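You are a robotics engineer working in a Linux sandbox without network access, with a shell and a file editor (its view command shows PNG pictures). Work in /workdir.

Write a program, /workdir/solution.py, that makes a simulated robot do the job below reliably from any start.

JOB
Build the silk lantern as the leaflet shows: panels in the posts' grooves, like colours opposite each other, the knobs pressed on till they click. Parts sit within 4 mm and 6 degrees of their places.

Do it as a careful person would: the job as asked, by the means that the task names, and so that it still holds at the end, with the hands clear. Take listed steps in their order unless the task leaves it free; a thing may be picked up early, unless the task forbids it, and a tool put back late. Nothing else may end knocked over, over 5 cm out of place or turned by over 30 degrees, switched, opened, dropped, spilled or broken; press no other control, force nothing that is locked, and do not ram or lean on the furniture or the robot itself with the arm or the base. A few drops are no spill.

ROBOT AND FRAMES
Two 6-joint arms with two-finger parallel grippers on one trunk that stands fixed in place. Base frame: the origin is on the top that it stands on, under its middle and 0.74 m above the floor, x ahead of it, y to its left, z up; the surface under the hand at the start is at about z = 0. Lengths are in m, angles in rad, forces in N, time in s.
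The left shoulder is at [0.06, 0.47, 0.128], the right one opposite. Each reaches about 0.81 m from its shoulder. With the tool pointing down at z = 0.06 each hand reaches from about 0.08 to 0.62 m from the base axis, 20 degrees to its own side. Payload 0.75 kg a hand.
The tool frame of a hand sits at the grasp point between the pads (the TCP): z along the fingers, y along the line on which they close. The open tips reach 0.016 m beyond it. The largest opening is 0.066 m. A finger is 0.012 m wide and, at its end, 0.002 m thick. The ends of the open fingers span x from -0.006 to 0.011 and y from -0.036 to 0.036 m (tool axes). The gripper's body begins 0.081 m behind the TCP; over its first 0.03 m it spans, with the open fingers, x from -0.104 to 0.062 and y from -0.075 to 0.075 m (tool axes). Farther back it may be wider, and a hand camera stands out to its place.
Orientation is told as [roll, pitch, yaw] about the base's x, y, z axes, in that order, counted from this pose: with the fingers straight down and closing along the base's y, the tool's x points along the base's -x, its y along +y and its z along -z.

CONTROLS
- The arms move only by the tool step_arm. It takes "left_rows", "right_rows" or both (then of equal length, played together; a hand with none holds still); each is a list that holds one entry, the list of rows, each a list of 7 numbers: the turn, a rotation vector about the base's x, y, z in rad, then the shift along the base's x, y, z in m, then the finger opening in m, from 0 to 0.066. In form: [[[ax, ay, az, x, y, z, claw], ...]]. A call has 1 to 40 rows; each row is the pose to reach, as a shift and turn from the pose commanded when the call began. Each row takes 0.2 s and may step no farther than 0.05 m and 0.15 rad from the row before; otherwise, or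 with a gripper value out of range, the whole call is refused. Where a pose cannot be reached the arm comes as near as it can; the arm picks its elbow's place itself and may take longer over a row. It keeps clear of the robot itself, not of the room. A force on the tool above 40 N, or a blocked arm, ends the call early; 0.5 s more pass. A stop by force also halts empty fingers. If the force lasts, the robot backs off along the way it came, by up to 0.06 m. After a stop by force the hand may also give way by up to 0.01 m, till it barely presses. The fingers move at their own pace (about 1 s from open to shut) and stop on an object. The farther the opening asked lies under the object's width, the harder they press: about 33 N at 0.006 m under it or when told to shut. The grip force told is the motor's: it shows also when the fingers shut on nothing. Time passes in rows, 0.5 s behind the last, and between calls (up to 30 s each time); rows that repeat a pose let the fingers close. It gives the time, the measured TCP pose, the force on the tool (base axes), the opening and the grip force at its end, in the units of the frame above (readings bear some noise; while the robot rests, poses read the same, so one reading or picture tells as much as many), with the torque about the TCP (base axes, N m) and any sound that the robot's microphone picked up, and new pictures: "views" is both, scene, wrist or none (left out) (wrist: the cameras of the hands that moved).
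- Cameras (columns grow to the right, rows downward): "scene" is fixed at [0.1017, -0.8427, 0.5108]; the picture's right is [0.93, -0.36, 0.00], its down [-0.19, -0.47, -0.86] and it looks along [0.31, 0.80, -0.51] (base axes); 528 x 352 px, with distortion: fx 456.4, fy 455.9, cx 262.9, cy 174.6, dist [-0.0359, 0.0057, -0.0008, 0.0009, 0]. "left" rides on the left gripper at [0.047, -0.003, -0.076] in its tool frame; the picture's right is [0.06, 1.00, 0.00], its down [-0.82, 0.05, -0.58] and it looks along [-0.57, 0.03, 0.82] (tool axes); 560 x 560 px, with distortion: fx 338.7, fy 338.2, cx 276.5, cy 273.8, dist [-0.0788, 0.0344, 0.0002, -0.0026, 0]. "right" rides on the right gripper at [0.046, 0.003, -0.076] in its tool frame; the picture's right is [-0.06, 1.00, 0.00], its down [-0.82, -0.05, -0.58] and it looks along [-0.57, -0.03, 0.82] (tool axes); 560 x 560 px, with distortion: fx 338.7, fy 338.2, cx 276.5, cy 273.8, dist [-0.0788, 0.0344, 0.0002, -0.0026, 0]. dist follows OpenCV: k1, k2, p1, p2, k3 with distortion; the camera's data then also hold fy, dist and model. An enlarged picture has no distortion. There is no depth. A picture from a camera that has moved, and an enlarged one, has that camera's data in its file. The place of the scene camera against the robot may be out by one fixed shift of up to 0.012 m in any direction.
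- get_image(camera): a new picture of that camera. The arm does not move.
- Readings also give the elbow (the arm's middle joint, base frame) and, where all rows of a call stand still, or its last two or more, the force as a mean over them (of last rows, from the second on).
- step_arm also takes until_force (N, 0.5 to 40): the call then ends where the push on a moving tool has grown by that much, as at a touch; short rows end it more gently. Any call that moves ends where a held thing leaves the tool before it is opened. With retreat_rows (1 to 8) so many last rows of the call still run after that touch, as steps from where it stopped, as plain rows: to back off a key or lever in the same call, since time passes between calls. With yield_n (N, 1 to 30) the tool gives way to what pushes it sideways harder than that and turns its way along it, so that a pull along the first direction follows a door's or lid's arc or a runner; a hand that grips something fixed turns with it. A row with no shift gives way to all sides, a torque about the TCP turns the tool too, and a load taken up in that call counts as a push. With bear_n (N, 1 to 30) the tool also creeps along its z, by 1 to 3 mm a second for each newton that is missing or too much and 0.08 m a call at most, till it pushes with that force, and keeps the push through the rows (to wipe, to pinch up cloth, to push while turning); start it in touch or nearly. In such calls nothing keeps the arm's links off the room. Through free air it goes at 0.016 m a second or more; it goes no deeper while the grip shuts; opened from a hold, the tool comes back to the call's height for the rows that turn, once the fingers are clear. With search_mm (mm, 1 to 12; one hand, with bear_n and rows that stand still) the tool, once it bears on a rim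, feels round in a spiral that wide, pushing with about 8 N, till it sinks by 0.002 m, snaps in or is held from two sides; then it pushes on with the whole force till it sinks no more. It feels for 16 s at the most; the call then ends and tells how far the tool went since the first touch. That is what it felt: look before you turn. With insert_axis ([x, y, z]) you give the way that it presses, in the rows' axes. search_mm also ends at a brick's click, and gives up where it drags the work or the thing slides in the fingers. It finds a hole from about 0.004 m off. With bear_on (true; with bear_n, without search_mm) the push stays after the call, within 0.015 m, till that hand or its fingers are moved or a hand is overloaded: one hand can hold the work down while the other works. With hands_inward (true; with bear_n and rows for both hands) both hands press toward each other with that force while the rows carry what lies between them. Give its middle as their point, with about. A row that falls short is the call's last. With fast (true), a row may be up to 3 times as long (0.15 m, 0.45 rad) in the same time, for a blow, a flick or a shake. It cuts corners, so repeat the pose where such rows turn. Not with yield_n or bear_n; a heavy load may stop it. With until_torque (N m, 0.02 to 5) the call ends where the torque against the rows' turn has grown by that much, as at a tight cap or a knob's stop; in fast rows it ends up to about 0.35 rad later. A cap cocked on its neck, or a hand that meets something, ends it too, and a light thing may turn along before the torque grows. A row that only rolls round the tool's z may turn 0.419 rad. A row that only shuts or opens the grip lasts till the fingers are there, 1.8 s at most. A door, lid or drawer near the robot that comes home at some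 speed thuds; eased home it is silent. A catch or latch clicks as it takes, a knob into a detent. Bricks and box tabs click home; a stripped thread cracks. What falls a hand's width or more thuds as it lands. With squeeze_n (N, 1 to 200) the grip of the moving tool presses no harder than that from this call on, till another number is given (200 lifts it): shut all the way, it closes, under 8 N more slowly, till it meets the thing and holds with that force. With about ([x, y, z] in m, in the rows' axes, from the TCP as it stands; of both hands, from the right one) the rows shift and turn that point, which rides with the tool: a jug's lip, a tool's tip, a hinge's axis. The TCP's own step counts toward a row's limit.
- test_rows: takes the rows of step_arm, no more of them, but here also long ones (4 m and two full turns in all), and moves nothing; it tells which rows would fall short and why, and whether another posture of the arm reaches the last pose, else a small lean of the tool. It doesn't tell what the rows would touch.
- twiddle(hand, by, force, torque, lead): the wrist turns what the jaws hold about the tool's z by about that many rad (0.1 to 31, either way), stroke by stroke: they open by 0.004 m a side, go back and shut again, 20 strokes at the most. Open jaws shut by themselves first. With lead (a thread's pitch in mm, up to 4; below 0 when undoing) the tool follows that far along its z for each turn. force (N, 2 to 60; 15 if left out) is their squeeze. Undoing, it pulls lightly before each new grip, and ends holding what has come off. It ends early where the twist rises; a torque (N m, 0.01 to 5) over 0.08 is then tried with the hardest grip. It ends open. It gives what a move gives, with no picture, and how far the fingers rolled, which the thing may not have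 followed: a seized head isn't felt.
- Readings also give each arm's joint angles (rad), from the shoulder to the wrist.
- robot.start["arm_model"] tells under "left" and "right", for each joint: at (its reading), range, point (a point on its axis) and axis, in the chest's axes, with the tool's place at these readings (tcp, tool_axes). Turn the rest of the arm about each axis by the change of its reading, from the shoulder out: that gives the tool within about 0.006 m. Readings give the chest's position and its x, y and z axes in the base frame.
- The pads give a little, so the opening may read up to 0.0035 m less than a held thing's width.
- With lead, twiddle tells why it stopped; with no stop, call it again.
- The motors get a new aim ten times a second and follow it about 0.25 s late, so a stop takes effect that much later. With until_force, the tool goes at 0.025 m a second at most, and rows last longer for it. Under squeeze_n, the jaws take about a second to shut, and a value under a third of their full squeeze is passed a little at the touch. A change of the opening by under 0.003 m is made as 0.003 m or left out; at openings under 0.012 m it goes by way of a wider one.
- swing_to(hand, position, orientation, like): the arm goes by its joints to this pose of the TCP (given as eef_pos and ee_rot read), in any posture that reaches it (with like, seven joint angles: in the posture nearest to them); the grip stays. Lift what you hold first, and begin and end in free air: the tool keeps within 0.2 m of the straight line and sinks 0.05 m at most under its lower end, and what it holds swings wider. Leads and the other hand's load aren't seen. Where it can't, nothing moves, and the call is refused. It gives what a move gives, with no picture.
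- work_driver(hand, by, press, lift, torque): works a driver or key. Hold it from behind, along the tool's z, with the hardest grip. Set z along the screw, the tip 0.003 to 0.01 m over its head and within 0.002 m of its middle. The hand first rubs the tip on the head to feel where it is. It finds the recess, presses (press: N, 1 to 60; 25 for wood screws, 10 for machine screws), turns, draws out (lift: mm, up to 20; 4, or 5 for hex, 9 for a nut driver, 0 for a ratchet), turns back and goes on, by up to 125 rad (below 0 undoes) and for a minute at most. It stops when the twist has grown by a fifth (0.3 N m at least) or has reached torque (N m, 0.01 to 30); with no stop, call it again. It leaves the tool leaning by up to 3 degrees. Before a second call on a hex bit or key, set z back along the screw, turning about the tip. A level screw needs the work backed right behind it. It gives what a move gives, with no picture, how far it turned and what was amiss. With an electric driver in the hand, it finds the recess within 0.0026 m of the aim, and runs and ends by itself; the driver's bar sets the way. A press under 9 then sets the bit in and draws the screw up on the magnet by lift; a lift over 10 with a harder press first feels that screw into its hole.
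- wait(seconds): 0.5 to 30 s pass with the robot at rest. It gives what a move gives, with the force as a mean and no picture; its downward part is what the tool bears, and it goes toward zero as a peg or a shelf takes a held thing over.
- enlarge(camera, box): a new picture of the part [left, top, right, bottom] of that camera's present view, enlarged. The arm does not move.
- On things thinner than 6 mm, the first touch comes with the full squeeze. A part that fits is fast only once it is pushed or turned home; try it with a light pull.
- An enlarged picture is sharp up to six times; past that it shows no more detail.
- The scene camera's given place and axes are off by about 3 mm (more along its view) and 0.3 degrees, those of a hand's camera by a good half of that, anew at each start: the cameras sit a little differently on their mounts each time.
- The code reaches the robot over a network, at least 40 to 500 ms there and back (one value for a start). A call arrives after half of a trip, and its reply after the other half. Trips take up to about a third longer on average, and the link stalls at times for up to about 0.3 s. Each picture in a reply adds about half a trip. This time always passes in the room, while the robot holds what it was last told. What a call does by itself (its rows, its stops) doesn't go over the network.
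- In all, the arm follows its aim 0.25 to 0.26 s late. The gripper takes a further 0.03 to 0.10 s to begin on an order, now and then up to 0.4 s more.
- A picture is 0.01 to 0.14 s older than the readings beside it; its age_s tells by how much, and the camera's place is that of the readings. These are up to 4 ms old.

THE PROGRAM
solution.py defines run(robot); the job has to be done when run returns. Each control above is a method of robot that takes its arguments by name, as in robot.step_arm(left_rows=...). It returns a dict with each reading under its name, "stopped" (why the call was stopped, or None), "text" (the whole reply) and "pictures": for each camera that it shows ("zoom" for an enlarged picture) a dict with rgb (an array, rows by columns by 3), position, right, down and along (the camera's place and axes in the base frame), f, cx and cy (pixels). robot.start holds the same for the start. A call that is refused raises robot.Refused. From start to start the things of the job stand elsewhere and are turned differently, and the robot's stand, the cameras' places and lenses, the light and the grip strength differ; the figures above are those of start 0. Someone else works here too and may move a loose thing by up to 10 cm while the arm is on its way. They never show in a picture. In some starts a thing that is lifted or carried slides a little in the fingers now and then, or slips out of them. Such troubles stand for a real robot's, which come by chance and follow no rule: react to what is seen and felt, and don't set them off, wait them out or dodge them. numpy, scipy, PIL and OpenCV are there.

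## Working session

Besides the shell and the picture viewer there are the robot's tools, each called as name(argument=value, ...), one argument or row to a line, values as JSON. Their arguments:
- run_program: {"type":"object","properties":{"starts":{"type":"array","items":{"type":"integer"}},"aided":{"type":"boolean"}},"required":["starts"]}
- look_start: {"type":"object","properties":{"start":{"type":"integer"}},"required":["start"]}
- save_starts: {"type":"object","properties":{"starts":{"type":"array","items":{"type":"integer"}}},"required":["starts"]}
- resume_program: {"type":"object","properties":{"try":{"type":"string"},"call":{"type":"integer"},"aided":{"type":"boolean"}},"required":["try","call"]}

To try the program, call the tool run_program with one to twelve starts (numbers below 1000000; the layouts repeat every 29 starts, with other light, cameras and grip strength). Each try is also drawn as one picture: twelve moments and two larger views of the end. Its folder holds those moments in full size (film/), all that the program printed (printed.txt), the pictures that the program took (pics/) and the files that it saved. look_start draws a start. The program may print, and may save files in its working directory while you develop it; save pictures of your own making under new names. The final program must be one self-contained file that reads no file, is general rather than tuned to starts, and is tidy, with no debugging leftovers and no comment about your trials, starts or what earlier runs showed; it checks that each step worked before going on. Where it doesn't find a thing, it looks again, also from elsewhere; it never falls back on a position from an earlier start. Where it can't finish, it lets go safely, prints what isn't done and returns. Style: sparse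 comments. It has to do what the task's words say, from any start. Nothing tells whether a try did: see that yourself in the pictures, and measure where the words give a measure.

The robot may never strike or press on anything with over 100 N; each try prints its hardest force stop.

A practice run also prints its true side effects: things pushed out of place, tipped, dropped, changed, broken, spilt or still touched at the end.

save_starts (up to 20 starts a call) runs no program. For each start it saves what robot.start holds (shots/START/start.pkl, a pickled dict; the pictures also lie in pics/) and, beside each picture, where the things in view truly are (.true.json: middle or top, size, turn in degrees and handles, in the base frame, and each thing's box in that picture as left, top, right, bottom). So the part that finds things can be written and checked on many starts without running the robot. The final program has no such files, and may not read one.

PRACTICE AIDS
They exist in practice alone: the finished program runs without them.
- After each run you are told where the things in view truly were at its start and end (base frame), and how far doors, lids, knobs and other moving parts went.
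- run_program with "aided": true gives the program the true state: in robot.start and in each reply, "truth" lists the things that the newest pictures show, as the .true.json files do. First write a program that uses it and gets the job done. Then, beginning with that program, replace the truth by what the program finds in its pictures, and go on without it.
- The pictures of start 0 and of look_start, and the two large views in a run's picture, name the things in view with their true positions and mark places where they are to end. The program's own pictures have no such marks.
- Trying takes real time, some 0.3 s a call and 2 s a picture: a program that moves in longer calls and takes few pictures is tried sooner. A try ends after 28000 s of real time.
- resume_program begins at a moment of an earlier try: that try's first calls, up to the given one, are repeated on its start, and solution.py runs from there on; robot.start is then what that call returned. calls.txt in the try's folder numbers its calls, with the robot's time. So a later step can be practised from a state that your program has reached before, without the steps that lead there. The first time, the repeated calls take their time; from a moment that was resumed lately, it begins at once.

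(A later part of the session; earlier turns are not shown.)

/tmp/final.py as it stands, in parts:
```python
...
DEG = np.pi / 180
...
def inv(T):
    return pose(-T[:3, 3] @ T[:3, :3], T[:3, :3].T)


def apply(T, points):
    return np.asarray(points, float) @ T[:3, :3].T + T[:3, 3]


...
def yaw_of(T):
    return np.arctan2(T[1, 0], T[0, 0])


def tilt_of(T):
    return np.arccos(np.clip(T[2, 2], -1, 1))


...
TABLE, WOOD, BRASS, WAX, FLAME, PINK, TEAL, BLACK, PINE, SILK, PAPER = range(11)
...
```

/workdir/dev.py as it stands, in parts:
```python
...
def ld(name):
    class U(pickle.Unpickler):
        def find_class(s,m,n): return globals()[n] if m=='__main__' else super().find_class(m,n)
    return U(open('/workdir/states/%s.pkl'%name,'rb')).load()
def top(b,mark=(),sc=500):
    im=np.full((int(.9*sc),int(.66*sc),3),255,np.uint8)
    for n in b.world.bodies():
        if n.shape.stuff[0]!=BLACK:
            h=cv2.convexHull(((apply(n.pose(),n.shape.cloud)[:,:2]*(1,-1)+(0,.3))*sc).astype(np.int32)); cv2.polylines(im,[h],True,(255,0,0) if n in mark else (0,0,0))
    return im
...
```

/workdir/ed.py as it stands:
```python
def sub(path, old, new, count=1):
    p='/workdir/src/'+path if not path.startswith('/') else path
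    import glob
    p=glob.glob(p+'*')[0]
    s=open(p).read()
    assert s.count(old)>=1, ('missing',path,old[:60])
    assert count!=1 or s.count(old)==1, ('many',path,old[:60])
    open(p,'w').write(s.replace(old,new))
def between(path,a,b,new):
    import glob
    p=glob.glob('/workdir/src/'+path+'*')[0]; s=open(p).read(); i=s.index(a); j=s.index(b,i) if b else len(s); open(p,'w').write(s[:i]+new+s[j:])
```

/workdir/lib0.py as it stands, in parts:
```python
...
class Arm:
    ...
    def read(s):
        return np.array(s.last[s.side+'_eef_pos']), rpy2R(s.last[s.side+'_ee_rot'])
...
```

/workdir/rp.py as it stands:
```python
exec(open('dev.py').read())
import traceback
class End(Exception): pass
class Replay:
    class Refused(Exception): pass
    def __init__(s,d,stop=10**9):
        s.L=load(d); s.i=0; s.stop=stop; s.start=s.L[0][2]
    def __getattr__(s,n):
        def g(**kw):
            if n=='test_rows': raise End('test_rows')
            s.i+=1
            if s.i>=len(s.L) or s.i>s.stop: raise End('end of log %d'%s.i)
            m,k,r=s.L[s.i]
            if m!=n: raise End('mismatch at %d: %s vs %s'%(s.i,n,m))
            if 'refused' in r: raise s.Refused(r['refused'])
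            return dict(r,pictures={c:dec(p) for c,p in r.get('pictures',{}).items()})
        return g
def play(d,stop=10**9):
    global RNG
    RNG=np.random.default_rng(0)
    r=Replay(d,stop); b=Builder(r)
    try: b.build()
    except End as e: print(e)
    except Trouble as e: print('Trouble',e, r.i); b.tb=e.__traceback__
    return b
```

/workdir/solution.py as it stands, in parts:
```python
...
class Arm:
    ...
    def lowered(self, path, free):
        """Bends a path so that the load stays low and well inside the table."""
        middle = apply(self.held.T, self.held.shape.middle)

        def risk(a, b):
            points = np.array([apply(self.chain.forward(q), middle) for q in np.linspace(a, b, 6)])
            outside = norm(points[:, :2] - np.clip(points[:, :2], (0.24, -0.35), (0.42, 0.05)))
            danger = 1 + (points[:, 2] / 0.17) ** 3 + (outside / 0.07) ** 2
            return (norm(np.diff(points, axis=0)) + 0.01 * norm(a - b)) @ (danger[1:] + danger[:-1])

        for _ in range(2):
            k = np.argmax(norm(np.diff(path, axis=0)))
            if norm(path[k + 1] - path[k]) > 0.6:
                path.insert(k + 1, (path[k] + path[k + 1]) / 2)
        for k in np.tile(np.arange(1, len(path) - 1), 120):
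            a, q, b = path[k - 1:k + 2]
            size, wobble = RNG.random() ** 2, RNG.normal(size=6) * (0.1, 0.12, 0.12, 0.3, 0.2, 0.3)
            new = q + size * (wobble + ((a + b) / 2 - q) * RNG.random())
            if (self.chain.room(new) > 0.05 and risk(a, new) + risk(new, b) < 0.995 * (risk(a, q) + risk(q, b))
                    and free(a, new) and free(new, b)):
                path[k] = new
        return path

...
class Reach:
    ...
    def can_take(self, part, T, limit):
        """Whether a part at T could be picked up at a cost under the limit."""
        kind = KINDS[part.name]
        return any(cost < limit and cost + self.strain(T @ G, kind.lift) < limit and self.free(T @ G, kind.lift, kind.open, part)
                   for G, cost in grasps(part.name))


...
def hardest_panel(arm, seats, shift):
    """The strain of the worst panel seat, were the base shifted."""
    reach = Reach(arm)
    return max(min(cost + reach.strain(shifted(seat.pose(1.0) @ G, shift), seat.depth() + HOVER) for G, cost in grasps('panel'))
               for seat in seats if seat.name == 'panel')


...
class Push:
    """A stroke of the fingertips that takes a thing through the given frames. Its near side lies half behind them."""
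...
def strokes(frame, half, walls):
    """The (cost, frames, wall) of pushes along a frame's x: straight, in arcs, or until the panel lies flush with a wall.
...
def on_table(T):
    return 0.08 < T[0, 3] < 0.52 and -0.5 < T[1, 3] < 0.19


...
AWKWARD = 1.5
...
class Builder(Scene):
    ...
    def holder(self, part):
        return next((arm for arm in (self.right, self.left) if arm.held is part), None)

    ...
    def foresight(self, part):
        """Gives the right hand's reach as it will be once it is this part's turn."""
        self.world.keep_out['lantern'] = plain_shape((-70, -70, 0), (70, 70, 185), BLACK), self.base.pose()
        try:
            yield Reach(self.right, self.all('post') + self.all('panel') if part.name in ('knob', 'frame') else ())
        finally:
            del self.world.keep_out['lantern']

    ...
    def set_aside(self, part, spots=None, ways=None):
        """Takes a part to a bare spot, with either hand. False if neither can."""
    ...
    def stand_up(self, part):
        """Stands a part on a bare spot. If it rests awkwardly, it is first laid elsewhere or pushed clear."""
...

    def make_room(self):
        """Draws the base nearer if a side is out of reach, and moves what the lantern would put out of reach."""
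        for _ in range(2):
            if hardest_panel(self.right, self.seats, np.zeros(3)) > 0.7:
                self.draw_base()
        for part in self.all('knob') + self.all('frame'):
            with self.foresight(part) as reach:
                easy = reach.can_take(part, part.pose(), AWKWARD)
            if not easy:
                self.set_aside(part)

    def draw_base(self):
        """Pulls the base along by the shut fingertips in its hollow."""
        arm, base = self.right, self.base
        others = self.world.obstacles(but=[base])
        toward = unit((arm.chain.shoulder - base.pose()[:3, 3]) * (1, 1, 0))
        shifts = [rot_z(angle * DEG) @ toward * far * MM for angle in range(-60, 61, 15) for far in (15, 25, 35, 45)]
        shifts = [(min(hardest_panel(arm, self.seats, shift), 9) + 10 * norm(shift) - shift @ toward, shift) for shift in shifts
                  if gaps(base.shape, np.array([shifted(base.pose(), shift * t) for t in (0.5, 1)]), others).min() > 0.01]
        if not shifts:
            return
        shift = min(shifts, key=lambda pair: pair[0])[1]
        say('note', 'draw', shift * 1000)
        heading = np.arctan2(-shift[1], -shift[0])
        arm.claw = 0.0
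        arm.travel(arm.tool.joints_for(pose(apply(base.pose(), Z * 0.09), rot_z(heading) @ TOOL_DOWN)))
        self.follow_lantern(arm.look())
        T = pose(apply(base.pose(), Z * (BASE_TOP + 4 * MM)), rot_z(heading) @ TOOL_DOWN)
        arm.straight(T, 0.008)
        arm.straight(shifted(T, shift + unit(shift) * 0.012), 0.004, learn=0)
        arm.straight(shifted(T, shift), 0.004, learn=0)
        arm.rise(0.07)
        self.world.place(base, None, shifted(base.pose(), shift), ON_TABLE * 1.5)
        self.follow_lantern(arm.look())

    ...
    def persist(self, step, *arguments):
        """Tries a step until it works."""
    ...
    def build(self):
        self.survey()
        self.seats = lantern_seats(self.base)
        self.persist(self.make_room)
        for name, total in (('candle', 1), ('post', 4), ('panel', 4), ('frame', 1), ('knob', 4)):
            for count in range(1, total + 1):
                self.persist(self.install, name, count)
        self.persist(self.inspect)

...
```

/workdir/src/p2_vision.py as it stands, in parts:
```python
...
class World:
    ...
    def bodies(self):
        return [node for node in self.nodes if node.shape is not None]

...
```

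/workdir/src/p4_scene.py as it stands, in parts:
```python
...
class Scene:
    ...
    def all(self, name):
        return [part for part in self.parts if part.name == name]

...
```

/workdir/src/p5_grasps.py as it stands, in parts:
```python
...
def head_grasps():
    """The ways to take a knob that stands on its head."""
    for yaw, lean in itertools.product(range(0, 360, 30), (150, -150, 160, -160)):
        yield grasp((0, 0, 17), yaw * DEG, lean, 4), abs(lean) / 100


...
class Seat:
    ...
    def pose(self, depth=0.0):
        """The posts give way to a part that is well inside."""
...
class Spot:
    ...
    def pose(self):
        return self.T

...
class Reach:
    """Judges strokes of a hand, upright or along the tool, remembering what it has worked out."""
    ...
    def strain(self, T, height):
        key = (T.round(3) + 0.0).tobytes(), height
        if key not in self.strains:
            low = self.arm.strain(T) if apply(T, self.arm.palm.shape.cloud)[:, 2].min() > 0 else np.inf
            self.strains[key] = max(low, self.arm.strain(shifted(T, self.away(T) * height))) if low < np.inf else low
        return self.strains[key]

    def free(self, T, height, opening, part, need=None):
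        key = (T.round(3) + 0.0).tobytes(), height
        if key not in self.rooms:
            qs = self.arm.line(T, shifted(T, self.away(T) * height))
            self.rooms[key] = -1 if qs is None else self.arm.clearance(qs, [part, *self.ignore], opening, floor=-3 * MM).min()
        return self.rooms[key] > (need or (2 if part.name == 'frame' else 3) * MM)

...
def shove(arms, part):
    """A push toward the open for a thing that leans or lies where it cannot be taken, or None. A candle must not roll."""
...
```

```bash
cd /workdir && sed -n 372,490p src/p5_grasps.py; ./sl.sh 060_start174 30 64 "track|zoom|guess"; cat dev.py; cat sv.py; cat res.py; cat x3.py
```

```text
class Push:
    """A stroke of the fingertips that takes a thing through the given frames. Its near side lies half behind them."""

    def __init__(self, frames, half):
        self.frames, self.half = frames, half
        self.arm = self.hand = self.opening = None

    def between(self, count):
        return [blend(A, B, t) for A, B in zip(self.frames, self.frames[1:]) for t in np.linspace(0, 1, count)]

    def start(self):
        return self.frames[0] @ pose(-X * 8 * MM) @ self.hand

    def hands(self, opening):
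        """Each (cost, the tool's pose in a frame)."""
        turns = ((0, 180), (13, -8, -25), [0]) if opening else (range(0, 360, 60), (20, -15), (0, -25, 25))
        for yaw, lean, sideways in itertools.product(*turns):
            R = rot_x(sideways * DEG) @ rot_y(-lean * DEG) @ rot_z(yaw * DEG) @ TOOL_DOWN
            tips = np.array([(x, y, 16) for x in (-2.5, 7.5) for y in (-2, 2)]) * MM @ R.T
            overhang = 4 * MM * np.tan(max(0, 13 - lean) * DEG)
            yield abs(lean - 5) / 40, pose((-self.half - overhang - tips[:, 0].max(), -tips[:, 1].mean(), -tips[:, 2].min()), R)

    def assign(self, arms, part, openings):
        """Chooses the hand, and the first of the openings that will do. False if there is none."""
        for self.opening in openings:
            options = []
            for arm, (cost, self.hand) in itertools.product(arms, self.hands(self.opening)):
                tools = [shifted(self.start(), Z * 0.04), self.start(), *(F @ self.hand for F in self.between(4))]
                options.append((cost + works(arm, tools, self.opening, part), arm, self.hand))
            cost, self.arm, self.hand = min(options, key=lambda option: option[0])
            if cost < np.inf:
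                return True
        return False


def passes(half, frames, things):
    """Whether a flat panel gets through these frames without meeting any of the things."""
    x, y = half / MM, (PANEL_W + PANEL_H) / 2 / MM - half / MM
    room = gaps(plain_shape((-x, -y, 0), (x, y, 5), WOOD), np.array(Push(frames, half).between(7)), things)
    return room.min() > min(room[0] - MM, 2 * MM)


def strokes(frame, half, walls):
    """The (cost, frames, wall) of pushes along a frame's x: straight, in arcs, or until the panel lies flush with a wall.

    A wall that it grazes turns it aside.
    """
    for far in (0.025, 0.05, 0.08, 0.12, 0.17):
        for slant in (0, -0.15, 0.15, -0.3, 0.3, -0.5, 0.5):
            frames = [frame, frame @ pose((far, far * slant, 0))]
            if far * abs(slant) < 0.025 and passes(half, frames, [(wall.shape, wall.pose()) for wall in walls]):
                yield 0.08 + far + 0.2 * abs(slant), frames, None
                break
    for angle in np.array([-45, -22, 22, 45]) * DEG:
        pivot = Y * np.sign(angle) * 0.085
        yield 0.1 + 0.085 * abs(angle), [frame @ pose(pivot, rot_z(angle * share)) @ pose(-pivot) for share in (0, 0.5, 1)], None
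    for wall, side in itertools.product(walls, range(4)):
        depth, width = np.roll(wall.shape.cloud[:, :2].max(0), side)
        W = wall.pose() @ pose(R=rot_z(side * np.pi / 2)) @ pose(-X * depth)
        skew = yaw_of(inv(W) @ frame)
        corner = np.array([half, -np.sign(skew) * ((PANEL_W + PANEL_H) / 2 - half), 0])
        x, y, _ = apply(inv(W) @ frame, corner)
        far, y = -x / np.cos(skew), y - x * np.tan(skew)
        meets = abs(y - corner[1]) < width - 0.025 and (abs(y) < width - 6 * MM or abs(skew) < 0.1)
        if meets and abs(skew) < 50 * DEG and -4 * MM < far < 0.2:
            yield 0.12 + far, [frame] + [W @ pose(Y * y, rot_z(skew * share)) @ pose(-corner) for share in (1, 0.5, 0)], wall


def off_middle(T):
    """The distance from the stretch where both hands work well."""
    return norm(T[:2, 3] - (np.clip(T[0, 3], 0.2, 0.34), 0.02))


def on_table(T):
    return 0.08 < T[0, 3] < 0.52 and -0.5 < T[1, 3] < 0.19


def next_push(arms, part, level, walls, light=()):
    """The first of up to four pushes that bring a flat panel to where it can be scooped up, or None."""
    queue, seen, best = [], set(), (np.inf, None)

    def branch(level, cost, path):
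        for k, (frame, half) in enumerate(sides(level)):
            if len(path) < 4 and not (path and path[-1].opening and len(path[-1].frames) == 2 and half == path[-1].half):
                queue.extend((cost + more, k, wall, path + [Push(frames, half)]) for more, frames, wall in strokes(frame, half, walls)
                             if on_table(frames[-1]))
        queue.sort(key=lambda item: -item[0] - (0 if item[2] else 1.1 * off_middle(item[3][-1].frames[-1])))

    branch(level, 0, [])
    while queue and len(seen) < 100 and best[0] > 2 + 0.04 * len(seen):
        cost, k, wall, path = queue.pop()
        push = path[-1]
        end = push.frames[-1] @ pose(R=rot_z(-k * np.pi / 2))
        key = (*np.rint(end[:2, 3] / 0.025), round(yaw_of(end) / 0.3), wall)
        short = cost < 0.3 and len(push.frames) == 2 and norm((end - push.frames[0])[:2, 3]) < 0.06
        if (key not in seen and passes(push.half, push.frames, part.world.obstacles(but=[part, wall, *light]))
                and push.assign(arms, part, (SPREAD, 0.0) if short else (SPREAD,))):
            best = min([best] + [(effort, path[0]) for effort, _ in scoops(arms, part, end, walls)], key=lambda pair: pair[0])
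            seen.add(key)
            branch(end, cost, path)
    return best[1]


def shove(arms, part):
    """A push toward the open for a thing that leans or lies where it cannot be taken, or None. A candle must not roll."""
    T, others, options = part.pose(), part.world.obstacles(but=[part]), []
    way = T[:3, 0 if part.name in ('panel', 'frame') else 2]
    for far, k in itertools.product((0.025, 0.05, 0.08), range(0, 4, 2 if part.name == 'candle' else 1)):
        frame = pose(apply(T, part.shape.middle) * (1, 1, 0), rot_z(np.arctan2(way[1], way[0]) + k * np.pi / 2))
        room = gaps(part.shape, np.array([shifted(T, frame[:3, 0] * far * t) for t in (0, 0.3, 0.6, 1)]), others)
        push = Push([frame, frame @ pose(X * far)], -apply(inv(frame) @ T, part.shape.cloud)[:, 0].min())
        if room.min() > min(room[0], 0) - 3 * MM and on_table(push.frames[1]):
            options.append((far + 0.03 * RNG.random() - 4 * room[-1], push))
    openings = (SPREAD, 0.0) if part.shape.radius > 0.06 else (0.0,)
    return next((push for _, push in sorted(options, key=lambda option: option[0]) if push.assign(arms, part, openings)), None)
30 rack 0.9
30 pinkness 0.4 -0.4 -0.3 0.4
34 note aside False knob right 0.4 -0.5 0 0 -1.0
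41 grip knob 20.3 0.8 -0.8 -0.5 -0.3
43 note the knob slipped out of the hand
45 !! step_arm stopped in row 1 (right hand): the held thing left the tool; the commanded pose is now the measured one N
53 note found knob 1.6 469.2 -210.2 12.1 161.4
57 note found knob 1.6 467.0 -211.6 11.0 5.7
57 note aside False knob right 0.1 0 -0.1 0 -0.9
60 note found knob 1.6 468.8 -212.4 12.0 162.8
60 note the knob rests another way up
64 plan candle
import sys,glob,pickle
for _f in sorted(glob.glob('/workdir/src/p*.py')): exec(compile(open(_f).read(),_f,'exec'))
from rr import *; from mont import mont
from truth import things,start as start_of
def show(world,view,bodies,sc=1,crop=None):
    im=cv2.resize(view.rgb,None,fx=sc,fy=sc,interpolation=cv2.INTER_CUBIC)
    for b in bodies:
        m=Marks(world,view,b)
        if not len(m): continue
        m.measure(4); m.match(1.0)
        for u,q in zip(m.project()[0],m.quality): cv2.circle(im,tuple(int(round(((v+.5)*sc-.5)*16)) for v in u),14,(0,255,0) if q>.25 else (255,0,0),-1,cv2.LINE_AA,4)
    return im if crop is None else im[crop[1]*sc:crop[3]*sc,crop[0]*sc:crop[2]*sc]
np.set_printoptions(suppress=True,linewidth=200)
def say(*a): pass
def ld(name):
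    class U(pickle.Unpickler):
        def find_class(s,m,n): return globals()[n] if m=='__main__' else super().find_class(m,n)
    return U(open('/workdir/states/%s.pkl'%name,'rb')).load()
def top(b,mark=(),sc=500):
    im=np.full((int(.9*sc),int(.66*sc),3),255,np.uint8)
    for n in b.world.bodies():
        if n.shape.stuff[0]!=BLACK:
            h=cv2.convexHull(((apply(n.pose(),n.shape.cloud)[:,:2]*(1,-1)+(0,.3))*sc).astype(np.int32)); cv2.polylines(im,[h],True,(255,0,0) if n in mark else (0,0,0))
    return im
def parked(b):
    for a in (b.left,b.right): a.stand_at(a.chain.solve(pose(a.chain.shoulder+(.24,0,.17),TOOL_DOWN)),.066); a.claw=.066
# sv.py run call... : pickles the Builder of that run's own code after each of these calls
import sys,os
RUN=sys.argv[1]; calls=sorted(map(int,sys.argv[2:]))
exec(open('rp.py').read().replace("exec(open('dev.py').read())","exec(open('dev.py').read()); _src=open('runs/'+sys.argv[1]+'/solution.py').read(); exec(_src.split('import pickle as _pk')[0]); _st={}; exec(_src[_src.index('SCEN='):] if 'SCEN=' in _src else _src[_src.index('SEED='):] if 'SEED=' in _src else '')"))
say=lambda *a:None
_g=Replay.__getattr__; _B=[]; _bi=Builder.__init__
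def bi(s,r): _B.append(s); _bi(s,r)
Builder.__init__=bi
def ga(s,n):
    f=_g(s,n)
    def g(**kw):
        if s.i in calls:
            b=_B[0]
            for o in (b,b.left,b.right): o.robot=None; o.tb=None
            for v in b.views+[getattr(a,'view',b.views[0]) for a in (b.left,b.right)]: v.maps={}
            pickle.dump(b,open('states/%s_%d.pkl'%(RUN,s.i),'wb'))
            for o in (b,b.left,b.right): o.robot=s
        return f(**kw)
    return g
Replay.__getattr__=ga
play('runs/'+RUN,max(calls))
# res.py run call script : solution.py = present sources, resumed with the state of that run at that call
import sys,os,subprocess
run,call,script=sys.argv[1:4]; path='/workdir/states/%s_%s.pkl'%(run,call); os.makedirs('states',exist_ok=True)
if not os.path.exists(path):
    exec(open('rp.py').read().replace("exec(open('dev.py').read())","exec(open('dev.py').read()); _src=open('runs/'+sys.argv[1]+'/solution.py').read(); exec(_src.split('import pickle as _pk')[0]); _st={}; exec(_src[_src.index('SCEN='):] if 'SCEN=' in _src else _src[_src.index('SEED='):] if 'SEED=' in _src else '')"))
    say=lambda *a:None
    b=play('runs/'+sys.argv[1],int(sys.argv[2]))
    for o in (b,b.left,b.right): o.robot=None; o.tb=None
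    for v in b.views+[getattr(a,'view',b.views[0]) for a in (b.left,b.right)]: v.maps={}
    pickle.dump(b,open(path,'wb'))
subprocess.run('cat src/p*.py devlog.py > solution.py',shell=True)
open('solution.py','a').write('''

class _U(_pk.Unpickler):
    def find_class(s,m,n): return globals()[n] if m=='__main__' else super().find_class(m,n)
def _run(robot):
    b=_U(open(%r,'rb')).load(); _st['b']=b
    for o in (b,b.left,b.right): o.robot=robot
    exp(b)
'''%path+open(sys.argv[3]).read())
def exp(b):
    for k in b.all('knob'): k.shape=knob_shape()
    b.recover()
    b.persist(b.install,'knob',3); b.persist(b.install,'knob',4); b.stand_clear()
```

```bash
cd /workdir && (OMP_NUM_THREADS=1 python sv.py 060_start174 60 615 > /tmp/sv.log 2>&1; tail -3 /tmp/sv.log; ls states | tail -5)
```

```text
  File "<string>", line 2953, in build
  File "<string>", line 2942, in persist
NameError: name '_tb' is not defined
054_start149_801.pkl
054_start149_808.pkl
054_start149_872.pkl
060_start174_60.pkl
060_start174_615.pkl
```

```bash
cd /workdir && cat > k6.py <<'EOF'
exec(open('dev.py').read())
import time
b=ld('060_start174_615')
k=[p for p in b.all('knob') if not p.parent]
for p in k: print(apply(p.pose(),p.shape.middle)*1000, tilt_of(p.pose())/DEG, apply(inv(b.base.pose()),apply(p.pose(),p.shape.middle))*1000)
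p=max(k,key=lambda p:tilt_of(p.pose()))
print('base',b.base.pose()[:3,3],yaw_of(b.base.pose())/DEG)
for n in b.world.bodies():
    if n.shape.stuff[0] in (PINE,PAPER): print(n.name,n.pose()[:3,3],yaw_of(n.pose())/DEG)
for name,ways in (('head',list(head_grasps())),):
    for arm in (b.right,b.left):
        r=Reach(arm)
        out=[]
        for G,c in ways:
            s=r.strain(p.pose()@G,0.03)
            if s<np.inf:
                r.free(p.pose()@G,0.03,0.042,p)
                out.append(round(list(r.rooms.values())[-1]*1000,1))
        print(name,arm.side,out)
t=time.time(); print(shove((b.left,b.right),p),time.time()-t)
cv2.imwrite('v/a.png',top(b,[p])[...,::-1])
EOF
rm -f v/a.png; OMP_NUM_THREADS=1 python k6.py; sed -n 262,300p src/p5_grasps.py
```

```text
[ 468.83425931 -212.57833256   12.007142  ] 162.90698456381952 [92.56114882  0.86422311 12.14098404]
[ 544.99847513 -376.42479606   11.50431   ] 0.000715173420926365 [ 178.27564246 -158.19467195   11.69635098]
base [ 0.37638512 -0.2079657  -0.00014183] -3.3881993722293178
leaflet [ 0.54250002 -0.105       0.        ] 0.0
holder [ 0.45735775 -0.37680755 -0.00004936] -3.021812740473827
rack [0.40904887 0.00774908 0.00002412] 12.666197016442695
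head right [np.float64(-29.7), np.float64(-27.8), np.float64(-28.4), np.float64(-27.7), np.float64(-83.2), np.float64(-37.9), np.float64(-28.0), np.float64(-43.7), np.float64(-28.0), np.float64(-29.1), np.float64(-27.7), np.float64(-22.0), np.float64(-27.9), np.float64(-21.5), np.float64(-27.9), np.float64(-33.7), np.float64(-27.8), np.float64(-32.3), np.float64(-34.7), np.float64(-29.4), np.float64(-36.5), np.float64(-27.7), np.float64(-57.0), np.float64(-39.4), np.float64(-47.5), np.float64(-28.6), np.float64(-32.5), np.float64(-28.0), np.float64(-26.2), np.float64(-27.7), np.float64(-27.9), np.float64(-27.9), np.float64(-21.8), np.float64(-31.8), np.float64(-27.8)]
head left []
None 6.273462295532227

# ---------------------------------------------------------------- fallen panels

SPREAD = 0.06


def rim_hold(arms, part, T):
    """The best (arm, grasp) for a panel that lies anyhow at T, or None."""
    kind, ways, options = KINDS['panel'], [(G, cost) for G, cost in rim_grasps() if (T @ G)[2, 2] < 0.1], []
    for arm in arms:
        toward, up = Reach(arm, upright=False), Reach(arm)
        for G, cost in ways:
            if min(apply(F, finger.cloud)[:, 2].min() for finger, F in arm.hand(T @ G, kind.open)[:2]) > -2 * MM:
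                strain = toward.strain(T @ G, kind.lift) + up.strain(T @ G, 0.06) / 2
                options.append((cost + strain + 0.4 * RNG.random(), G, toward, up))
    options = sorted((option for option in options if option[0] < 8), key=lambda option: option[0])
    for need, (_, G, toward, up) in itertools.product((7 * MM, MM), options):
        if toward.free(T @ G, kind.lift, kind.open, part, need) and up.free(T @ G, 0.06, kind.width, part, MM):
            return toward.arm, G
    return None


def flat_pose(T):
    """The level frame on the table under the middle of a panel that lies at T."""
    return pose(apply(T, Z * PANEL_H / 2) * (1, 1, 0), rot_z(yaw_of(T)))


def sides(level):
    """For a flat panel: each frame under its middle with x across an edge, and half its length along that x."""
    return [(level @ pose(R=rot_z(k * np.pi / 2)), (PANEL_W, PANEL_H)[k % 2] / 2) for k in range(4)]


def works(arm, tools, opening, part):
    """The cost of a row of tool poses at the table; infinite if the hand would meet anything but the part."""
    strain = 0
    for T in tools:
        strain = max(strain, arm.strain(T))
        if strain > 3:
            return np.inf
```

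```bash
cd /workdir && cat > e.py <<'EOF'
from ed import *
between('p6', "    def make_room(self):", "    def draw_base(self):", '''    def make_room(self, part):
        """Moves a part that the lantern would put out of reach."""
        with self.foresight(part) as reach:
            easy = reach.can_take(part, part.pose(), AWKWARD)
        toppled = part.name == 'knob' and tilt_of(part.pose()) > 10 * DEG
        if self.holder(part) or toppled and self.setbacks < 6:
            self.stand_up(part)
        elif not easy:
            self.set_aside(part)

''')
sub('p6', '''        """Pulls the base along by the shut fingertips in its hollow."""
        arm, base = self.right, self.base
''', '''        """If a side of the base is out of reach, pulls it nearer by the shut fingertips in its hollow."""
        arm, base = self.right, self.base
        if hardest_panel(arm, self.seats, np.zeros(3)) <= 0.7:
            return
''')
sub('p6', '''        self.persist(self.make_room)
''', '''        for _ in range(2):
            self.persist(self.draw_base)
        for part in self.all('knob') + self.all('frame'):
            self.persist(self.make_room, part)
''')
EOF
python e.py && rm -rf src_v7 && cp -r src src_v7 && python clean.py && python -c "import solution" && cp solution.py final_v7.py && grep -n "say\|_tb\|# dev\|open(" solution.py; awk 'length>130' solution.py; grep -c "#" solution.py; grep -n "  # " solution.py
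```

```text
unused local search score
undefined set() lines 2951 long 1 134
                queue.extend((cost + more, k, wall, path + [Push(frames, half)]) for more, frames, wall in strokes(frame, half, walls)
22
1280:    # ------------------------------------------------------------ free paths
1674:    # ------------------------------------------------------------ lost things
1823:            yield grasp((0, 0, 18), yaw, lean, 5 if steep else 7), 0.5 * cost + 0.5 * (lean > 0)  # leaning so hides the neck
2284:    # ------------------------------------------------------------ taking and setting down
2428:    # ------------------------------------------------------------ seating
2553:            except Astray:  # a part that is stuck bends the wrist
2611:    # ------------------------------------------------------------ fallen things
2729:    # ------------------------------------------------------------ fetching
2809:    # ------------------------------------------------------------ the steps
```

```bash
cd /workdir && cat > e.py <<'EOF'
from ed import *
sub('p5', '''                queue.extend((cost + more, k, wall, path + [Push(frames, half)]) for more, frames, wall in strokes(frame, half, walls)
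                             if on_table(frames[-1]))
''', '''                queue.extend((cost + more, k, wall, path + [Push(frames, half)])
                             for more, frames, wall in strokes(frame, half, walls) if on_table(frames[-1]))
''')
EOF
python e.py && rm -rf src_v7 && cp -r src src_v7 && python clean.py && python -c "import solution" && cp solution.py final_v7.py
```

```text
unused local search score
undefined set() lines 2951 long 0 130
```

run_program(
  starts=[176,177,178,179,180,181],
)

```text
start 176: the program ran to its end; ended at 247 s after 82 calls; force stops 0; side effects: none; picture: runs/061_start176/film.png
truly, at the start (base frame, m): lantern base middle [0.306, -0.209, 0.015], turned -83.0 degrees; battery candle middle [0.109, -0.249, 0.033], turned -88.0 degrees; grooved post middle [0.439, -0.293, 0.088], turned -92.0 degrees; grooved post middle [0.437, -0.353, 0.088], turned -2.0 degrees; grooved post middle [0.497, -0.356, 0.088], turned -92.0 degrees; grooved post middle [0.499, -0.296, 0.088], turned 178.0 degrees; pink silk panel middle [0.439, 0.058, 0.065], turned -2.0 degrees; teal silk panel middle [0.437, 0.017, 0.065], turned -2.0 degrees; pink silk panel middle [0.434, -0.079, 0.065], turned -2.0 degrees; teal silk panel middle [0.436, -0.029, 0.065], turned -2.0 degrees; lantern frame middle [0.173, 0.078, 0.006], turned -85.0 degrees; brass knob middle [0.207, -0.366, 0.013], turned 147.0 degrees; brass knob middle [0.461, -0.181, 0.013], turned -110.0 degrees; brass knob middle [0.298, -0.361, 0.013], turned 35.0 degrees; brass knob middle [0.167, -0.192, 0.013], turned -144.0 degrees; panel holder middle [0.436, -0.008, 0.014], turned -92.0 degrees
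truly, at the end (base frame, m): lantern base middle [0.306, -0.209, 0.015], turned -83.0 degrees; battery candle middle [0.109, -0.249, 0.033], turned -88.0 degrees; grooved post middle [0.439, -0.293, 0.088], turned -92.0 degrees; grooved post middle [0.437, -0.353, 0.088], turned -2.0 degrees; grooved post middle [0.497, -0.356, 0.088], turned -92.0 degrees; grooved post middle [0.499, -0.296, 0.088], turned 178.0 degrees; pink silk panel middle [0.439, 0.058, 0.065], turned -2.0 degrees; teal silk panel middle [0.437, 0.017, 0.065], turned -2.0 degrees; pink silk panel middle [0.434, -0.079, 0.065], turned -2.0 degrees; teal silk panel middle [0.436, -0.029, 0.065], turned -2.0 degrees; lantern frame middle [0.173, 0.078, 0.006], turned -85.0 degrees; brass knob middle [0.207, -0.366, 0.013], turned 147.0 degrees; brass knob middle [0.461, -0.181, 0.013], turned -110.0 degrees; brass knob middle [0.298, -0.361, 0.013], turned 35.0 degrees; brass knob middle [0.167, -0.192, 0.013], turned -144.0 degrees; leaf collar middle [0.26, 0.435, 0.011], turned -60.0 degrees
Stopped: not found: candle. Not in place: all.

start 177: the program ran to its end; ended at 1413 s after 731 calls; force stops 0; side effects: none; picture: runs/061_start177/film.png
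truly, at the start (base frame, m): lantern base middle [0.465, -0.208, 0.015], turned -91.0 degrees; battery candle middle [0.638, -0.464, 0.033], turned -34.0 degrees; grooved post middle [0.379, -0.361, 0.088], turned -89.0 degrees; grooved post middle [0.381, -0.421, 0.088], turned 1.0 degrees; grooved post middle [0.441, -0.42, 0.088], turned -89.0 degrees; grooved post middle [0.439, -0.36, 0.088], turned -179.0 degrees; pink silk panel middle [0.453, 0.162, 0.065], turned 5.0 degrees; teal silk panel middle [0.456, 0.121, 0.065], turned 5.0 degrees; pink silk panel middle [0.464, 0.025, 0.065], turned 5.0 degrees; teal silk panel middle [0.46, 0.075, 0.065], turned 5.0 degrees; lantern frame middle [0.2, 0.116, 0.006], turned -136.0 degrees; brass knob middle [0.401, -0.072, 0.013], turned 49.0 degrees; brass knob middle [0.275, -0.353, 0.013], turned -94.0 degrees; brass knob middle [0.497, -0.35, 0.013], turned -42.0 degrees; brass knob middle [0.582, -0.47, 0.013], turned -66.0 degrees; poppy stem middle [0.5, 0.357, 0.075], turned -90.0 degrees
truly, at the end (base frame, m): lantern base middle [0.403, -0.241, 0.015], turned -91.0 degrees; battery candle middle [0.404, -0.241, 0.041], turned 105.0 degrees; grooved post middle [0.35, -0.186, 0.088], turned -91.0 degrees; grooved post middle [0.348, -0.294, 0.088], turned -1.0 degrees; grooved post middle [0.458, -0.188, 0.088], turned 179.0 degrees; grooved post middle [0.456, -0.295, 0.088], turned 89.0 degrees; pink silk panel middle [0.404, -0.187, 0.087], turned 179.0 degrees; teal silk panel middle [0.457, -0.242, 0.087], turned -91.0 degrees; pink silk panel middle [0.402, -0.295, 0.087], turned 179.0 degrees; teal silk panel middle [0.349, -0.24, 0.087], turned -91.0 degrees; lantern frame middle [0.403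, -0.24, 0.151], turned 89.0 degrees; brass knob middle [0.458, -0.188, 0.17], turned -10.0 degrees; brass knob middle [0.348, -0.294, 0.17], turned -57.0 degrees; brass knob middle [0.35, -0.186, 0.17], turned 3.0 degrees; brass knob middle [0.456, -0.296, 0.17], turned -50.0 degrees; leaf collar middle [0.26, 0.435, 0.011], turned -60.0 degrees
Setback: the candle is not in its place

start 178: the program ran to its end; ended at 1473 s after 776 calls; force stops 0; side effects: none; picture: runs/061_start178/film.png
truly, at the start (base frame, m): lantern base middle [0.256, -0.16, 0.015], turned 5.0 degrees; battery candle middle [0.427, -0.473, 0.033], turned 119.0 degrees; grooved post middle [0.432, -0.335, 0.088], turned -97.0 degrees; grooved post middle [0.424, -0.395, 0.088], turned -7.0 degrees; grooved post middle [0.483, -0.403, 0.088], turned -97.0 degrees; grooved post middle [0.491, -0.343, 0.088], turned 173.0 degrees; pink silk panel middle [0.482, 0.132, 0.065], turned 4.0 degrees; teal silk panel middle [0.485, 0.091, 0.065], turned 4.0 degrees; pink silk panel middle [0.492, -0.005, 0.065], turned 4.0 degrees; teal silk panel middle [0.488, 0.045, 0.065], turned 4.0 degrees; lantern frame middle [0.33, 0.08, 0.006], turned 4.0 degrees; brass knob middle [0.111, -0.159, 0.013], turned -144.0 degrees; brass knob middle [0.369, -0.098, 0.013], turned 74.0 degrees; brass knob middle [0.417, -0.235, 0.013], turned -32.0 degrees; brass knob middle [0.281, -0.371, 0.013], turned -86.0 degrees; panel holder middle [0.487, 0.066, 0.014], turned -86.0 degrees
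truly, at the end (base frame, m): lantern base middle [0.256, -0.159, 0.015], turned 5.0 degrees; battery candle middle [0.256, -0.159, 0.041], turned -73.0 degrees; grooved post middle [0.206, -0.218, 0.088], turned 5.0 degrees; grooved post middle [0.314, -0.209, 0.088], turned 94.0 degrees; grooved post middle [0.198, -0.11, 0.088], turned -85.0 degrees; grooved post middle [0.306, -0.101, 0.088], turned -175.0 degrees; pink silk panel middle [0.31, -0.155, 0.087], turned -85.0 degrees; teal silk panel middle [0.251, -0.105, 0.087], turned -175.0 degrees; pink silk panel middle [0.202, -0.163, 0.087], turned -86.0 degrees; teal silk panel middle [0.261, -0.213, 0.087], turned -175.0 degrees; lantern frame middle [0.256, -0.159, 0.151], turned 95.0 degrees; brass knob middle [0.314, -0.209, 0.17], turned 84.0 degrees; brass knob middle [0.306, -0.101, 0.17], turned 113.0 degrees; brass knob middle [0.198, -0.11, 0.17], turned 19.0 degrees; brass knob middle [0.206, -0.218, 0.17], turned -52.0 degrees; leaf collar middle [0.26, 0.435, 0.011], turned -60.0 degrees
Setback: the knob slipped out of the hand

start 179: the program ran to its end; ended at 1289 s after 701 calls; force stops 0; side effects: none; picture: runs/061_start179/film.png
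truly, at the start (base frame, m): lantern base middle [0.377, -0.15, 0.015], turned -85.0 degrees; battery candle middle [0.261, -0.44, 0.033], turned -174.0 degrees; grooved post middle [0.414, -0.449, 0.088], turned -73.0 degrees; grooved post middle [0.432, -0.507, 0.088], turned 17.0 degrees; grooved post middle [0.489, -0.488, 0.088], turned -73.0 degrees; grooved post middle [0.471, -0.431, 0.088], turned -163.0 degrees; pink silk panel middle [0.427, 0.169, 0.065], turned 6.0 degrees; teal silk panel middle [0.432, 0.128, 0.065], turned 6.0 degrees; pink silk panel middle [0.442, 0.032, 0.065], turned 6.0 degrees; teal silk panel middle [0.437, 0.082, 0.065], turned 6.0 degrees; lantern frame middle [0.17, 0.042, 0.006], turned -112.0 degrees; brass knob middle [0.492, -0.09, 0.013], turned 130.0 degrees; brass knob middle [0.491, -0.276, 0.013], turned -89.0 degrees; brass knob middle [0.227, -0.2, 0.013], turned 3.0 degrees; brass knob middle [0.264, -0.304, 0.013], turned 112.0 degrees; stepped block middle [0.365, 0.55, 0.027], turned -90.0 degrees
truly, at the end (base frame, m): lantern base middle [0.377, -0.15, 0.015], turned -85.0 degrees; battery candle middle [0.377, -0.149, 0.041], turned -141.0 degrees; grooved post middle [0.328, -0.209, 0.088], turned 5.0 degrees; grooved post middle [0.436, -0.199, 0.088], turned 96.0 degrees; grooved post middle [0.425, -0.091, 0.088], turned -175.0 degrees; grooved post middle [0.318, -0.101, 0.088], turned -85.0 degrees; pink silk panel middle [0.371, -0.097, 0.087], turned -175.0 degrees; teal silk panel middle [0.431, -0.145, 0.087], turned -84.0 degrees; pink silk panel middle [0.382, -0.204, 0.087], turned -174.0 degrees; teal silk panel middle [0.322, -0.155, 0.087], turned -85.0 degrees; lantern frame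 middle [0.377, -0.15, 0.151], turned -175.0 degrees; brass knob middle [0.436, -0.199, 0.17], turned 121.0 degrees; brass knob middle [0.425, -0.091, 0.17], turned -125.0 degrees; brass knob middle [0.318, -0.101, 0.17], turned -128.0 degrees; brass knob middle [0.328, -0.209, 0.17], turned 147.0 degrees; leaf collar middle [0.26, 0.435, 0.011], turned -60.0 degrees

start 180: the program ran to its end; ended at 1336 s after 627 calls; force stops 0; side effects: none; picture: runs/061_start180/film.png
truly, at the start (base frame, m): lantern base middle [0.273, -0.135, 0.015], turned 92.0 degrees; battery candle middle [0.284, -0.498, 0.033], turned -82.0 degrees; grooved post middle [0.388, -0.396, 0.088], turned -120.0 degrees; grooved post middle [0.357, -0.448, 0.088], turned -30.0 degrees; grooved post middle [0.409, -0.478, 0.088], turned -120.0 degrees; grooved post middle [0.439, -0.426, 0.088], turned 150.0 degrees; pink silk panel middle [0.438, 0.064, 0.065], turned 18.0 degrees; teal silk panel middle [0.451, 0.025, 0.065], turned 18.0 degrees; pink silk panel middle [0.481, -0.067, 0.065], turned 18.0 degrees; teal silk panel middle [0.465, -0.019, 0.065], turned 18.0 degrees; lantern frame middle [0.258, 0.098, 0.006], turned 76.0 degrees; brass knob middle [0.345, -0.248, 0.013], turned -33.0 degrees; brass knob middle [0.297, -0.358, 0.013], turned 83.0 degrees; brass knob middle [0.552, -0.462, 0.013], turned -126.0 degrees; brass knob middle [0.459, -0.338, 0.013], turned 101.0 degrees; poppy stem middle [0.5, 0.357, 0.075], turned -90.0 degrees
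truly, at the end (base frame, m): lantern base middle [0.273, -0.134, 0.015], turned 92.0 degrees; battery candle middle [0.273, -0.134, 0.041], turned -6.0 degrees; grooved post middle [0.218, -0.082, 0.088], turned -88.0 degrees; grooved post middle [0.329, -0.187, 0.088], turned 92.0 degrees; grooved post middle [0.221, -0.19, 0.088], turned 1.0 degrees; grooved post middle [0.326, -0.078, 0.088], turned -179.0 degrees; pink silk panel middle [0.328, -0.132, 0.087], turned -88.0 degrees; teal silk panel middle [0.273, -0.08, 0.087], turned 2.0 degrees; pink silk panel middle [0.219, -0.135, 0.087], turned 91.0 degrees; teal silk panel middle [0.275, -0.189, 0.087], turned 1.0 degrees; lantern frame middle [0.274, -0.134, 0.151], turned -178.0 degrees; brass knob middle [0.329, -0.187, 0.17], turned 120.0 degrees; brass knob middle [0.22, -0.19, 0.17], turned 114.0 degrees; brass knob middle [0.327, -0.078, 0.17], turned -50.0 degrees; brass knob middle [0.218, -0.082, 0.17], turned 136.0 degrees; post holder middle [0.398, -0.437, 0.014], turned -120.0 degrees
Setback: the knob is not in its place

start 181: the program ran to its end; ended at 1101 s after 644 calls; force stops 0; side effects: none; picture: runs/061_start181/film.png
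truly, at the start (base frame, m): lantern base middle [0.249, -0.291, 0.015], turned 82.0 degrees; battery candle middle [0.391, -0.128, 0.033], turned 103.0 degrees; grooved post middle [0.444, -0.38, 0.088], turned -91.0 degrees; grooved post middle [0.444, -0.44, 0.088], turned -1.0 degrees; grooved post middle [0.504, -0.441, 0.088], turned -91.0 degrees; grooved post middle [0.504, -0.381, 0.088], turned 179.0 degrees; pink silk panel middle [0.482, 0.071, 0.065], turned -5.0 degrees; teal silk panel middle [0.478, 0.03, 0.065], turned -5.0 degrees; pink silk panel middle [0.47, -0.066, 0.065], turned -5.0 degrees; teal silk panel middle [0.474, -0.016, 0.065], turned -5.0 degrees; lantern frame middle [0.155, -0.06, 0.006], turned -122.0 degrees; brass knob middle [0.203, -0.478, 0.013], turned -84.0 degrees; brass knob middle [0.469, -0.243, 0.013], turned -51.0 degrees; brass knob middle [0.448, -0.303, 0.013], turned -1.0 degrees; brass knob middle [0.403, -0.288, 0.013], turned -35.0 degrees; poppy stem middle [0.5, 0.357, 0.075], turned -90.0 degrees
truly, at the end (base frame, m): lantern base middle [0.25, -0.291, 0.015], turned 82.0 degrees; battery candle middle [0.25, -0.291, 0.041], turned 94.0 degrees; grooved post middle [0.189, -0.336, 0.088], turned -8.0 degrees; grooved post middle [0.295, -0.352, 0.088], turned 82.0 degrees; grooved post middle [0.204, -0.23, 0.088], turned -98.0 degrees; grooved post middle [0.311, -0.246, 0.088], turned 172.0 degrees; pink silk panel middle [0.303, -0.299, 0.087], turned -98.0 degrees; teal silk panel middle [0.257, -0.237, 0.087], turned 172.0 degrees; pink silk panel middle [0.196, -0.283, 0.087], turned 82.0 degrees; teal silk panel middle [0.242, -0.344, 0.087], turned 172.0 degrees; lantern frame middle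 [0.25, -0.291, 0.151], turned -98.0 degrees; brass knob middle [0.295, -0.352, 0.17], turned -50.0 degrees; brass knob middle [0.19, -0.336, 0.17], turned -28.0 degrees; brass knob middle [0.204, -0.23, 0.17], turned 38.0 degrees; brass knob middle [0.31, -0.246, 0.17], turned 5.0 degrees; leaf collar middle [0.26, 0.435, 0.011], turned -60.0 degrees
Setback: the panel is not in its place
```

```bash
cd /workdir && ls runs/061_start176 runs/061_start176/pics | head -100 | tr '\n' ' '; cat pv.py; cat rp.py; sed -n 505,584p src/p2_vision.py
```

```text
runs/061_start176: calls.txt film film.png pics printed.txt solution.py  runs/061_start176/pics: 000_left.json 000_left.png 000_right.json 000_right.png 000_scene.json 000_scene.png 007_right.json 007_right.png 010_right.json 010_right.png 013_right.json 013_right.png 015_right.json 015_right.png 018_right.json 018_right.png 020_right.json 020_right.png 023_right.json 023_right.png 025_right.json 025_right.png 030_left.json 030_left.png 032_left.json 032_left.png 035_left.json 035_left.png 037_left.json 037_left.png 042_right.json 042_right.png 044_right.json 044_right.png 047_right.json 047_right.png 049_right.json 049_right.png 052_right.json 052_right.png 054_right.json 054_right.png 057_right.json 057_right.png 059_right.json 059_right.png 064_left.json 064_left.png 066_left.json 066_left.png 069_left.json 069_left.png 071_left.json 071_left.png 076_right.json 076_right.png 078_right.json 078_right.png 080_right.json 080_right.png 083_right.json 083_right.png 085_right.json 085_right.png 088_right.json 088_right.png 090_right.json 090_right.png 092_right.json 092_right.png 097_left.json 097_left.png 099_left.json 099_left.png 101_left.json 101_left.png 104_left.json 104_left.png # pv.py dir cols size call...: montage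 of logged pictures (nearest picture at or after each call)
import sys
from rr import *; from mont import mont
L=load('runs/'+sys.argv[1]); ims=[]
import cv2, numpy as np
for c in sys.argv[4:]:
    crop=None
    if ':' in c: c,crop=c.split(':'); crop=list(map(int,crop.split(',')))
    i=int(c)
    while not L[i][2].get('pictures'): i+=1
    im=dec(list(L[i][2]['pictures'].values())[0])['rgb'].copy()
    if crop: im=np.ascontiguousarray(im[crop[1]:crop[3],crop[0]:crop[2]])
    cv2.putText(im,str(i),(5,20),0,0.6,(255,0,0),2); ims.append(im)
mont(ims,'v/a.png',int(sys.argv[2]),int(sys.argv[3]))
exec(open('dev.py').read())
import traceback
class End(Exception): pass
class Replay:
    class Refused(Exception): pass
    def __init__(s,d,stop=10**9):
        s.L=load(d); s.i=0; s.stop=stop; s.start=s.L[0][2]
    def __getattr__(s,n):
        def g(**kw):
            if n=='test_rows': raise End('test_rows')
            s.i+=1
            if s.i>=len(s.L) or s.i>s.stop: raise End('end of log %d'%s.i)
            m,k,r=s.L[s.i]
            if m!=n: raise End('mismatch at %d: %s vs %s'%(s.i,n,m))
            if 'refused' in r: raise s.Refused(r['refused'])
            return dict(r,pictures={c:dec(p) for c,p in r.get('pictures',{}).items()})
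        return g
def play(d,stop=10**9):
    global RNG
    RNG=np.random.default_rng(0)
    r=Replay(d,stop); b=Builder(r)
    try: b.build()
    except End as e: print(e)
    except Trouble as e: print('Trouble',e, r.i); b.tb=e.__traceback__
    return b

def colour_match(world, view, body):
    """The share of the body's expected pixels that have its colours, and how many pixels those are."""
    T = view.pose()
    seen = apply(inv(T) @ body.pose(), body.shape.cloud)
    if seen[:, 2].max() < 0.02:
        return 0.0, 0
    pixels = view.pixels(seen[seen[:, 2] > 0.01])
    low, high = np.clip([pixels.min(0), pixels.max(0)], 0, view.size - 1)
    pixels, bodies = RNG.uniform(low, high, (1200, 2)), world.bodies()
    _, who, stuff = cast(bodies, T, view.rays(pixels), 0.25 * MM)
    mine = who == bodies.index(body)
    total = sum(view.shows(s, pixels[None, mine & (stuff == s)]).sum() for s in set(stuff[mine]))
    return total / max(mine.sum(), 1), int(mine.mean() * np.prod(high - low))


# ---------------------------------------------------------------- finding things on the table

CELL = 2.5 * MM


def pattern(parts, heights, only=None):
    """Level cuts through (shape, pose) parts: where the chief material is (+) and just is not (-)."""
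    reach = int((max(norm(apply(T, shape.cloud)[:, :2]).max() for shape, T in parts) + 0.022) / CELL)
    grid = np.stack(np.meshgrid(*[np.arange(-reach, reach + 1) * CELL] * 2), -1)
    cuts = []
    for z in heights:
        points = np.concatenate([grid, np.full((*grid.shape[:2], 1), z)], -1)
        gap = np.concatenate([(apply(inv(T), points) @ shape.planes[..., :3].transpose(0, 2, 1)[:, None]
                               + shape.planes[:, None, None, :, 3]).max(-1) for shape, T in parts])
        stuffs = np.concatenate([shape.stuff for shape, _ in parts])
        gap = {s: gap[stuffs == s].min(0) for s in set(stuffs) if only in (None, s)}
        areas = {s: g < (-1.5 * MM if g.min() < -4 * MM else 1.3 * MM) for s, g in gap.items()}
        stuff, inner = max(areas.items(), key=lambda item: item[1].sum())
        away = cv2.distanceTransform((~inner).astype(np.uint8), cv2.DIST_L2, 5) * CELL
        outer = (away > 7 * MM) & (away < 18 * MM)
        cuts.append((stuff, z, (inner / inner.sum() - outer / outer.sum()).astype(np.float32)))
    return cuts


class Plan:
    """The views laid over each other on level planes."""

    def __init__(self, views, low=(0.0, -0.66), high=(0.76, 0.32)):
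        self.views, self.cuts = views, {}
        self.grid = np.stack(np.meshgrid(*(np.arange(a, b, CELL) for a, b in zip(low, high))), -1).astype(np.float32)
        self.barred = self.grid[..., 1] > 0.25

    def level(self, z):
        return np.concatenate([self.grid, np.full_like(self.grid[..., :1], z)], -1)

    def bar(self, shape, T):
        self.barred |= shape.distance(apply(inv(T), self.level(5 * MM))) < 0

    def cut(self, stuff, z):
        if (stuff, z) not in self.cuts:
            total, count = 0, 0
            for view in self.views:
                seen = apply(inv(view.pose()), self.level(z))
                pixels = view.pixels(seen)
                weight = view.inside(pixels, 2) * (seen[..., 2] > 0.05) * pick_up(view.open, pixels)
                total, count = total + weight * view.shows(stuff, pixels), count + weight
            self.cuts[stuff, z] = (total / np.maximum(count + 0.3 * (len(self.views) > 1), 1)).astype(np.float32)
        return self.cuts[stuff, z]

    def search(self, cuts, yaws=(0.0,), count=6, apart=0.025):
        """The best places for a pattern, as (score, pose)."""
        scores = np.zeros((len(yaws), *self.grid.shape[:2]), np.float32)
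        for stuff, z, kernel in cuts:
            for score, yaw in zip(scores, yaws):
                turn = cv2.getRotationMatrix2D((len(kernel) // 2,) * 2, -yaw / DEG, 1)
                score += cv2.filter2D(self.cut(stuff, z), -1, cv2.warpAffine(kernel, turn, kernel.shape),
                                      borderType=cv2.BORDER_CONSTANT) / len(cuts)
        best, found = np.where(self.barred, -9, scores.max(0)), []
        for _ in range(count):
            i, j = np.unravel_index(best.argmax(), best.shape)
            found.append((float(best[i, j]), pose(np.r_[self.grid[i, j], 0], rot_z(yaws[scores[:, i, j].argmax()]))))
            best[norm(self.grid - self.grid[i, j]) < apart] = -9
        return found
```

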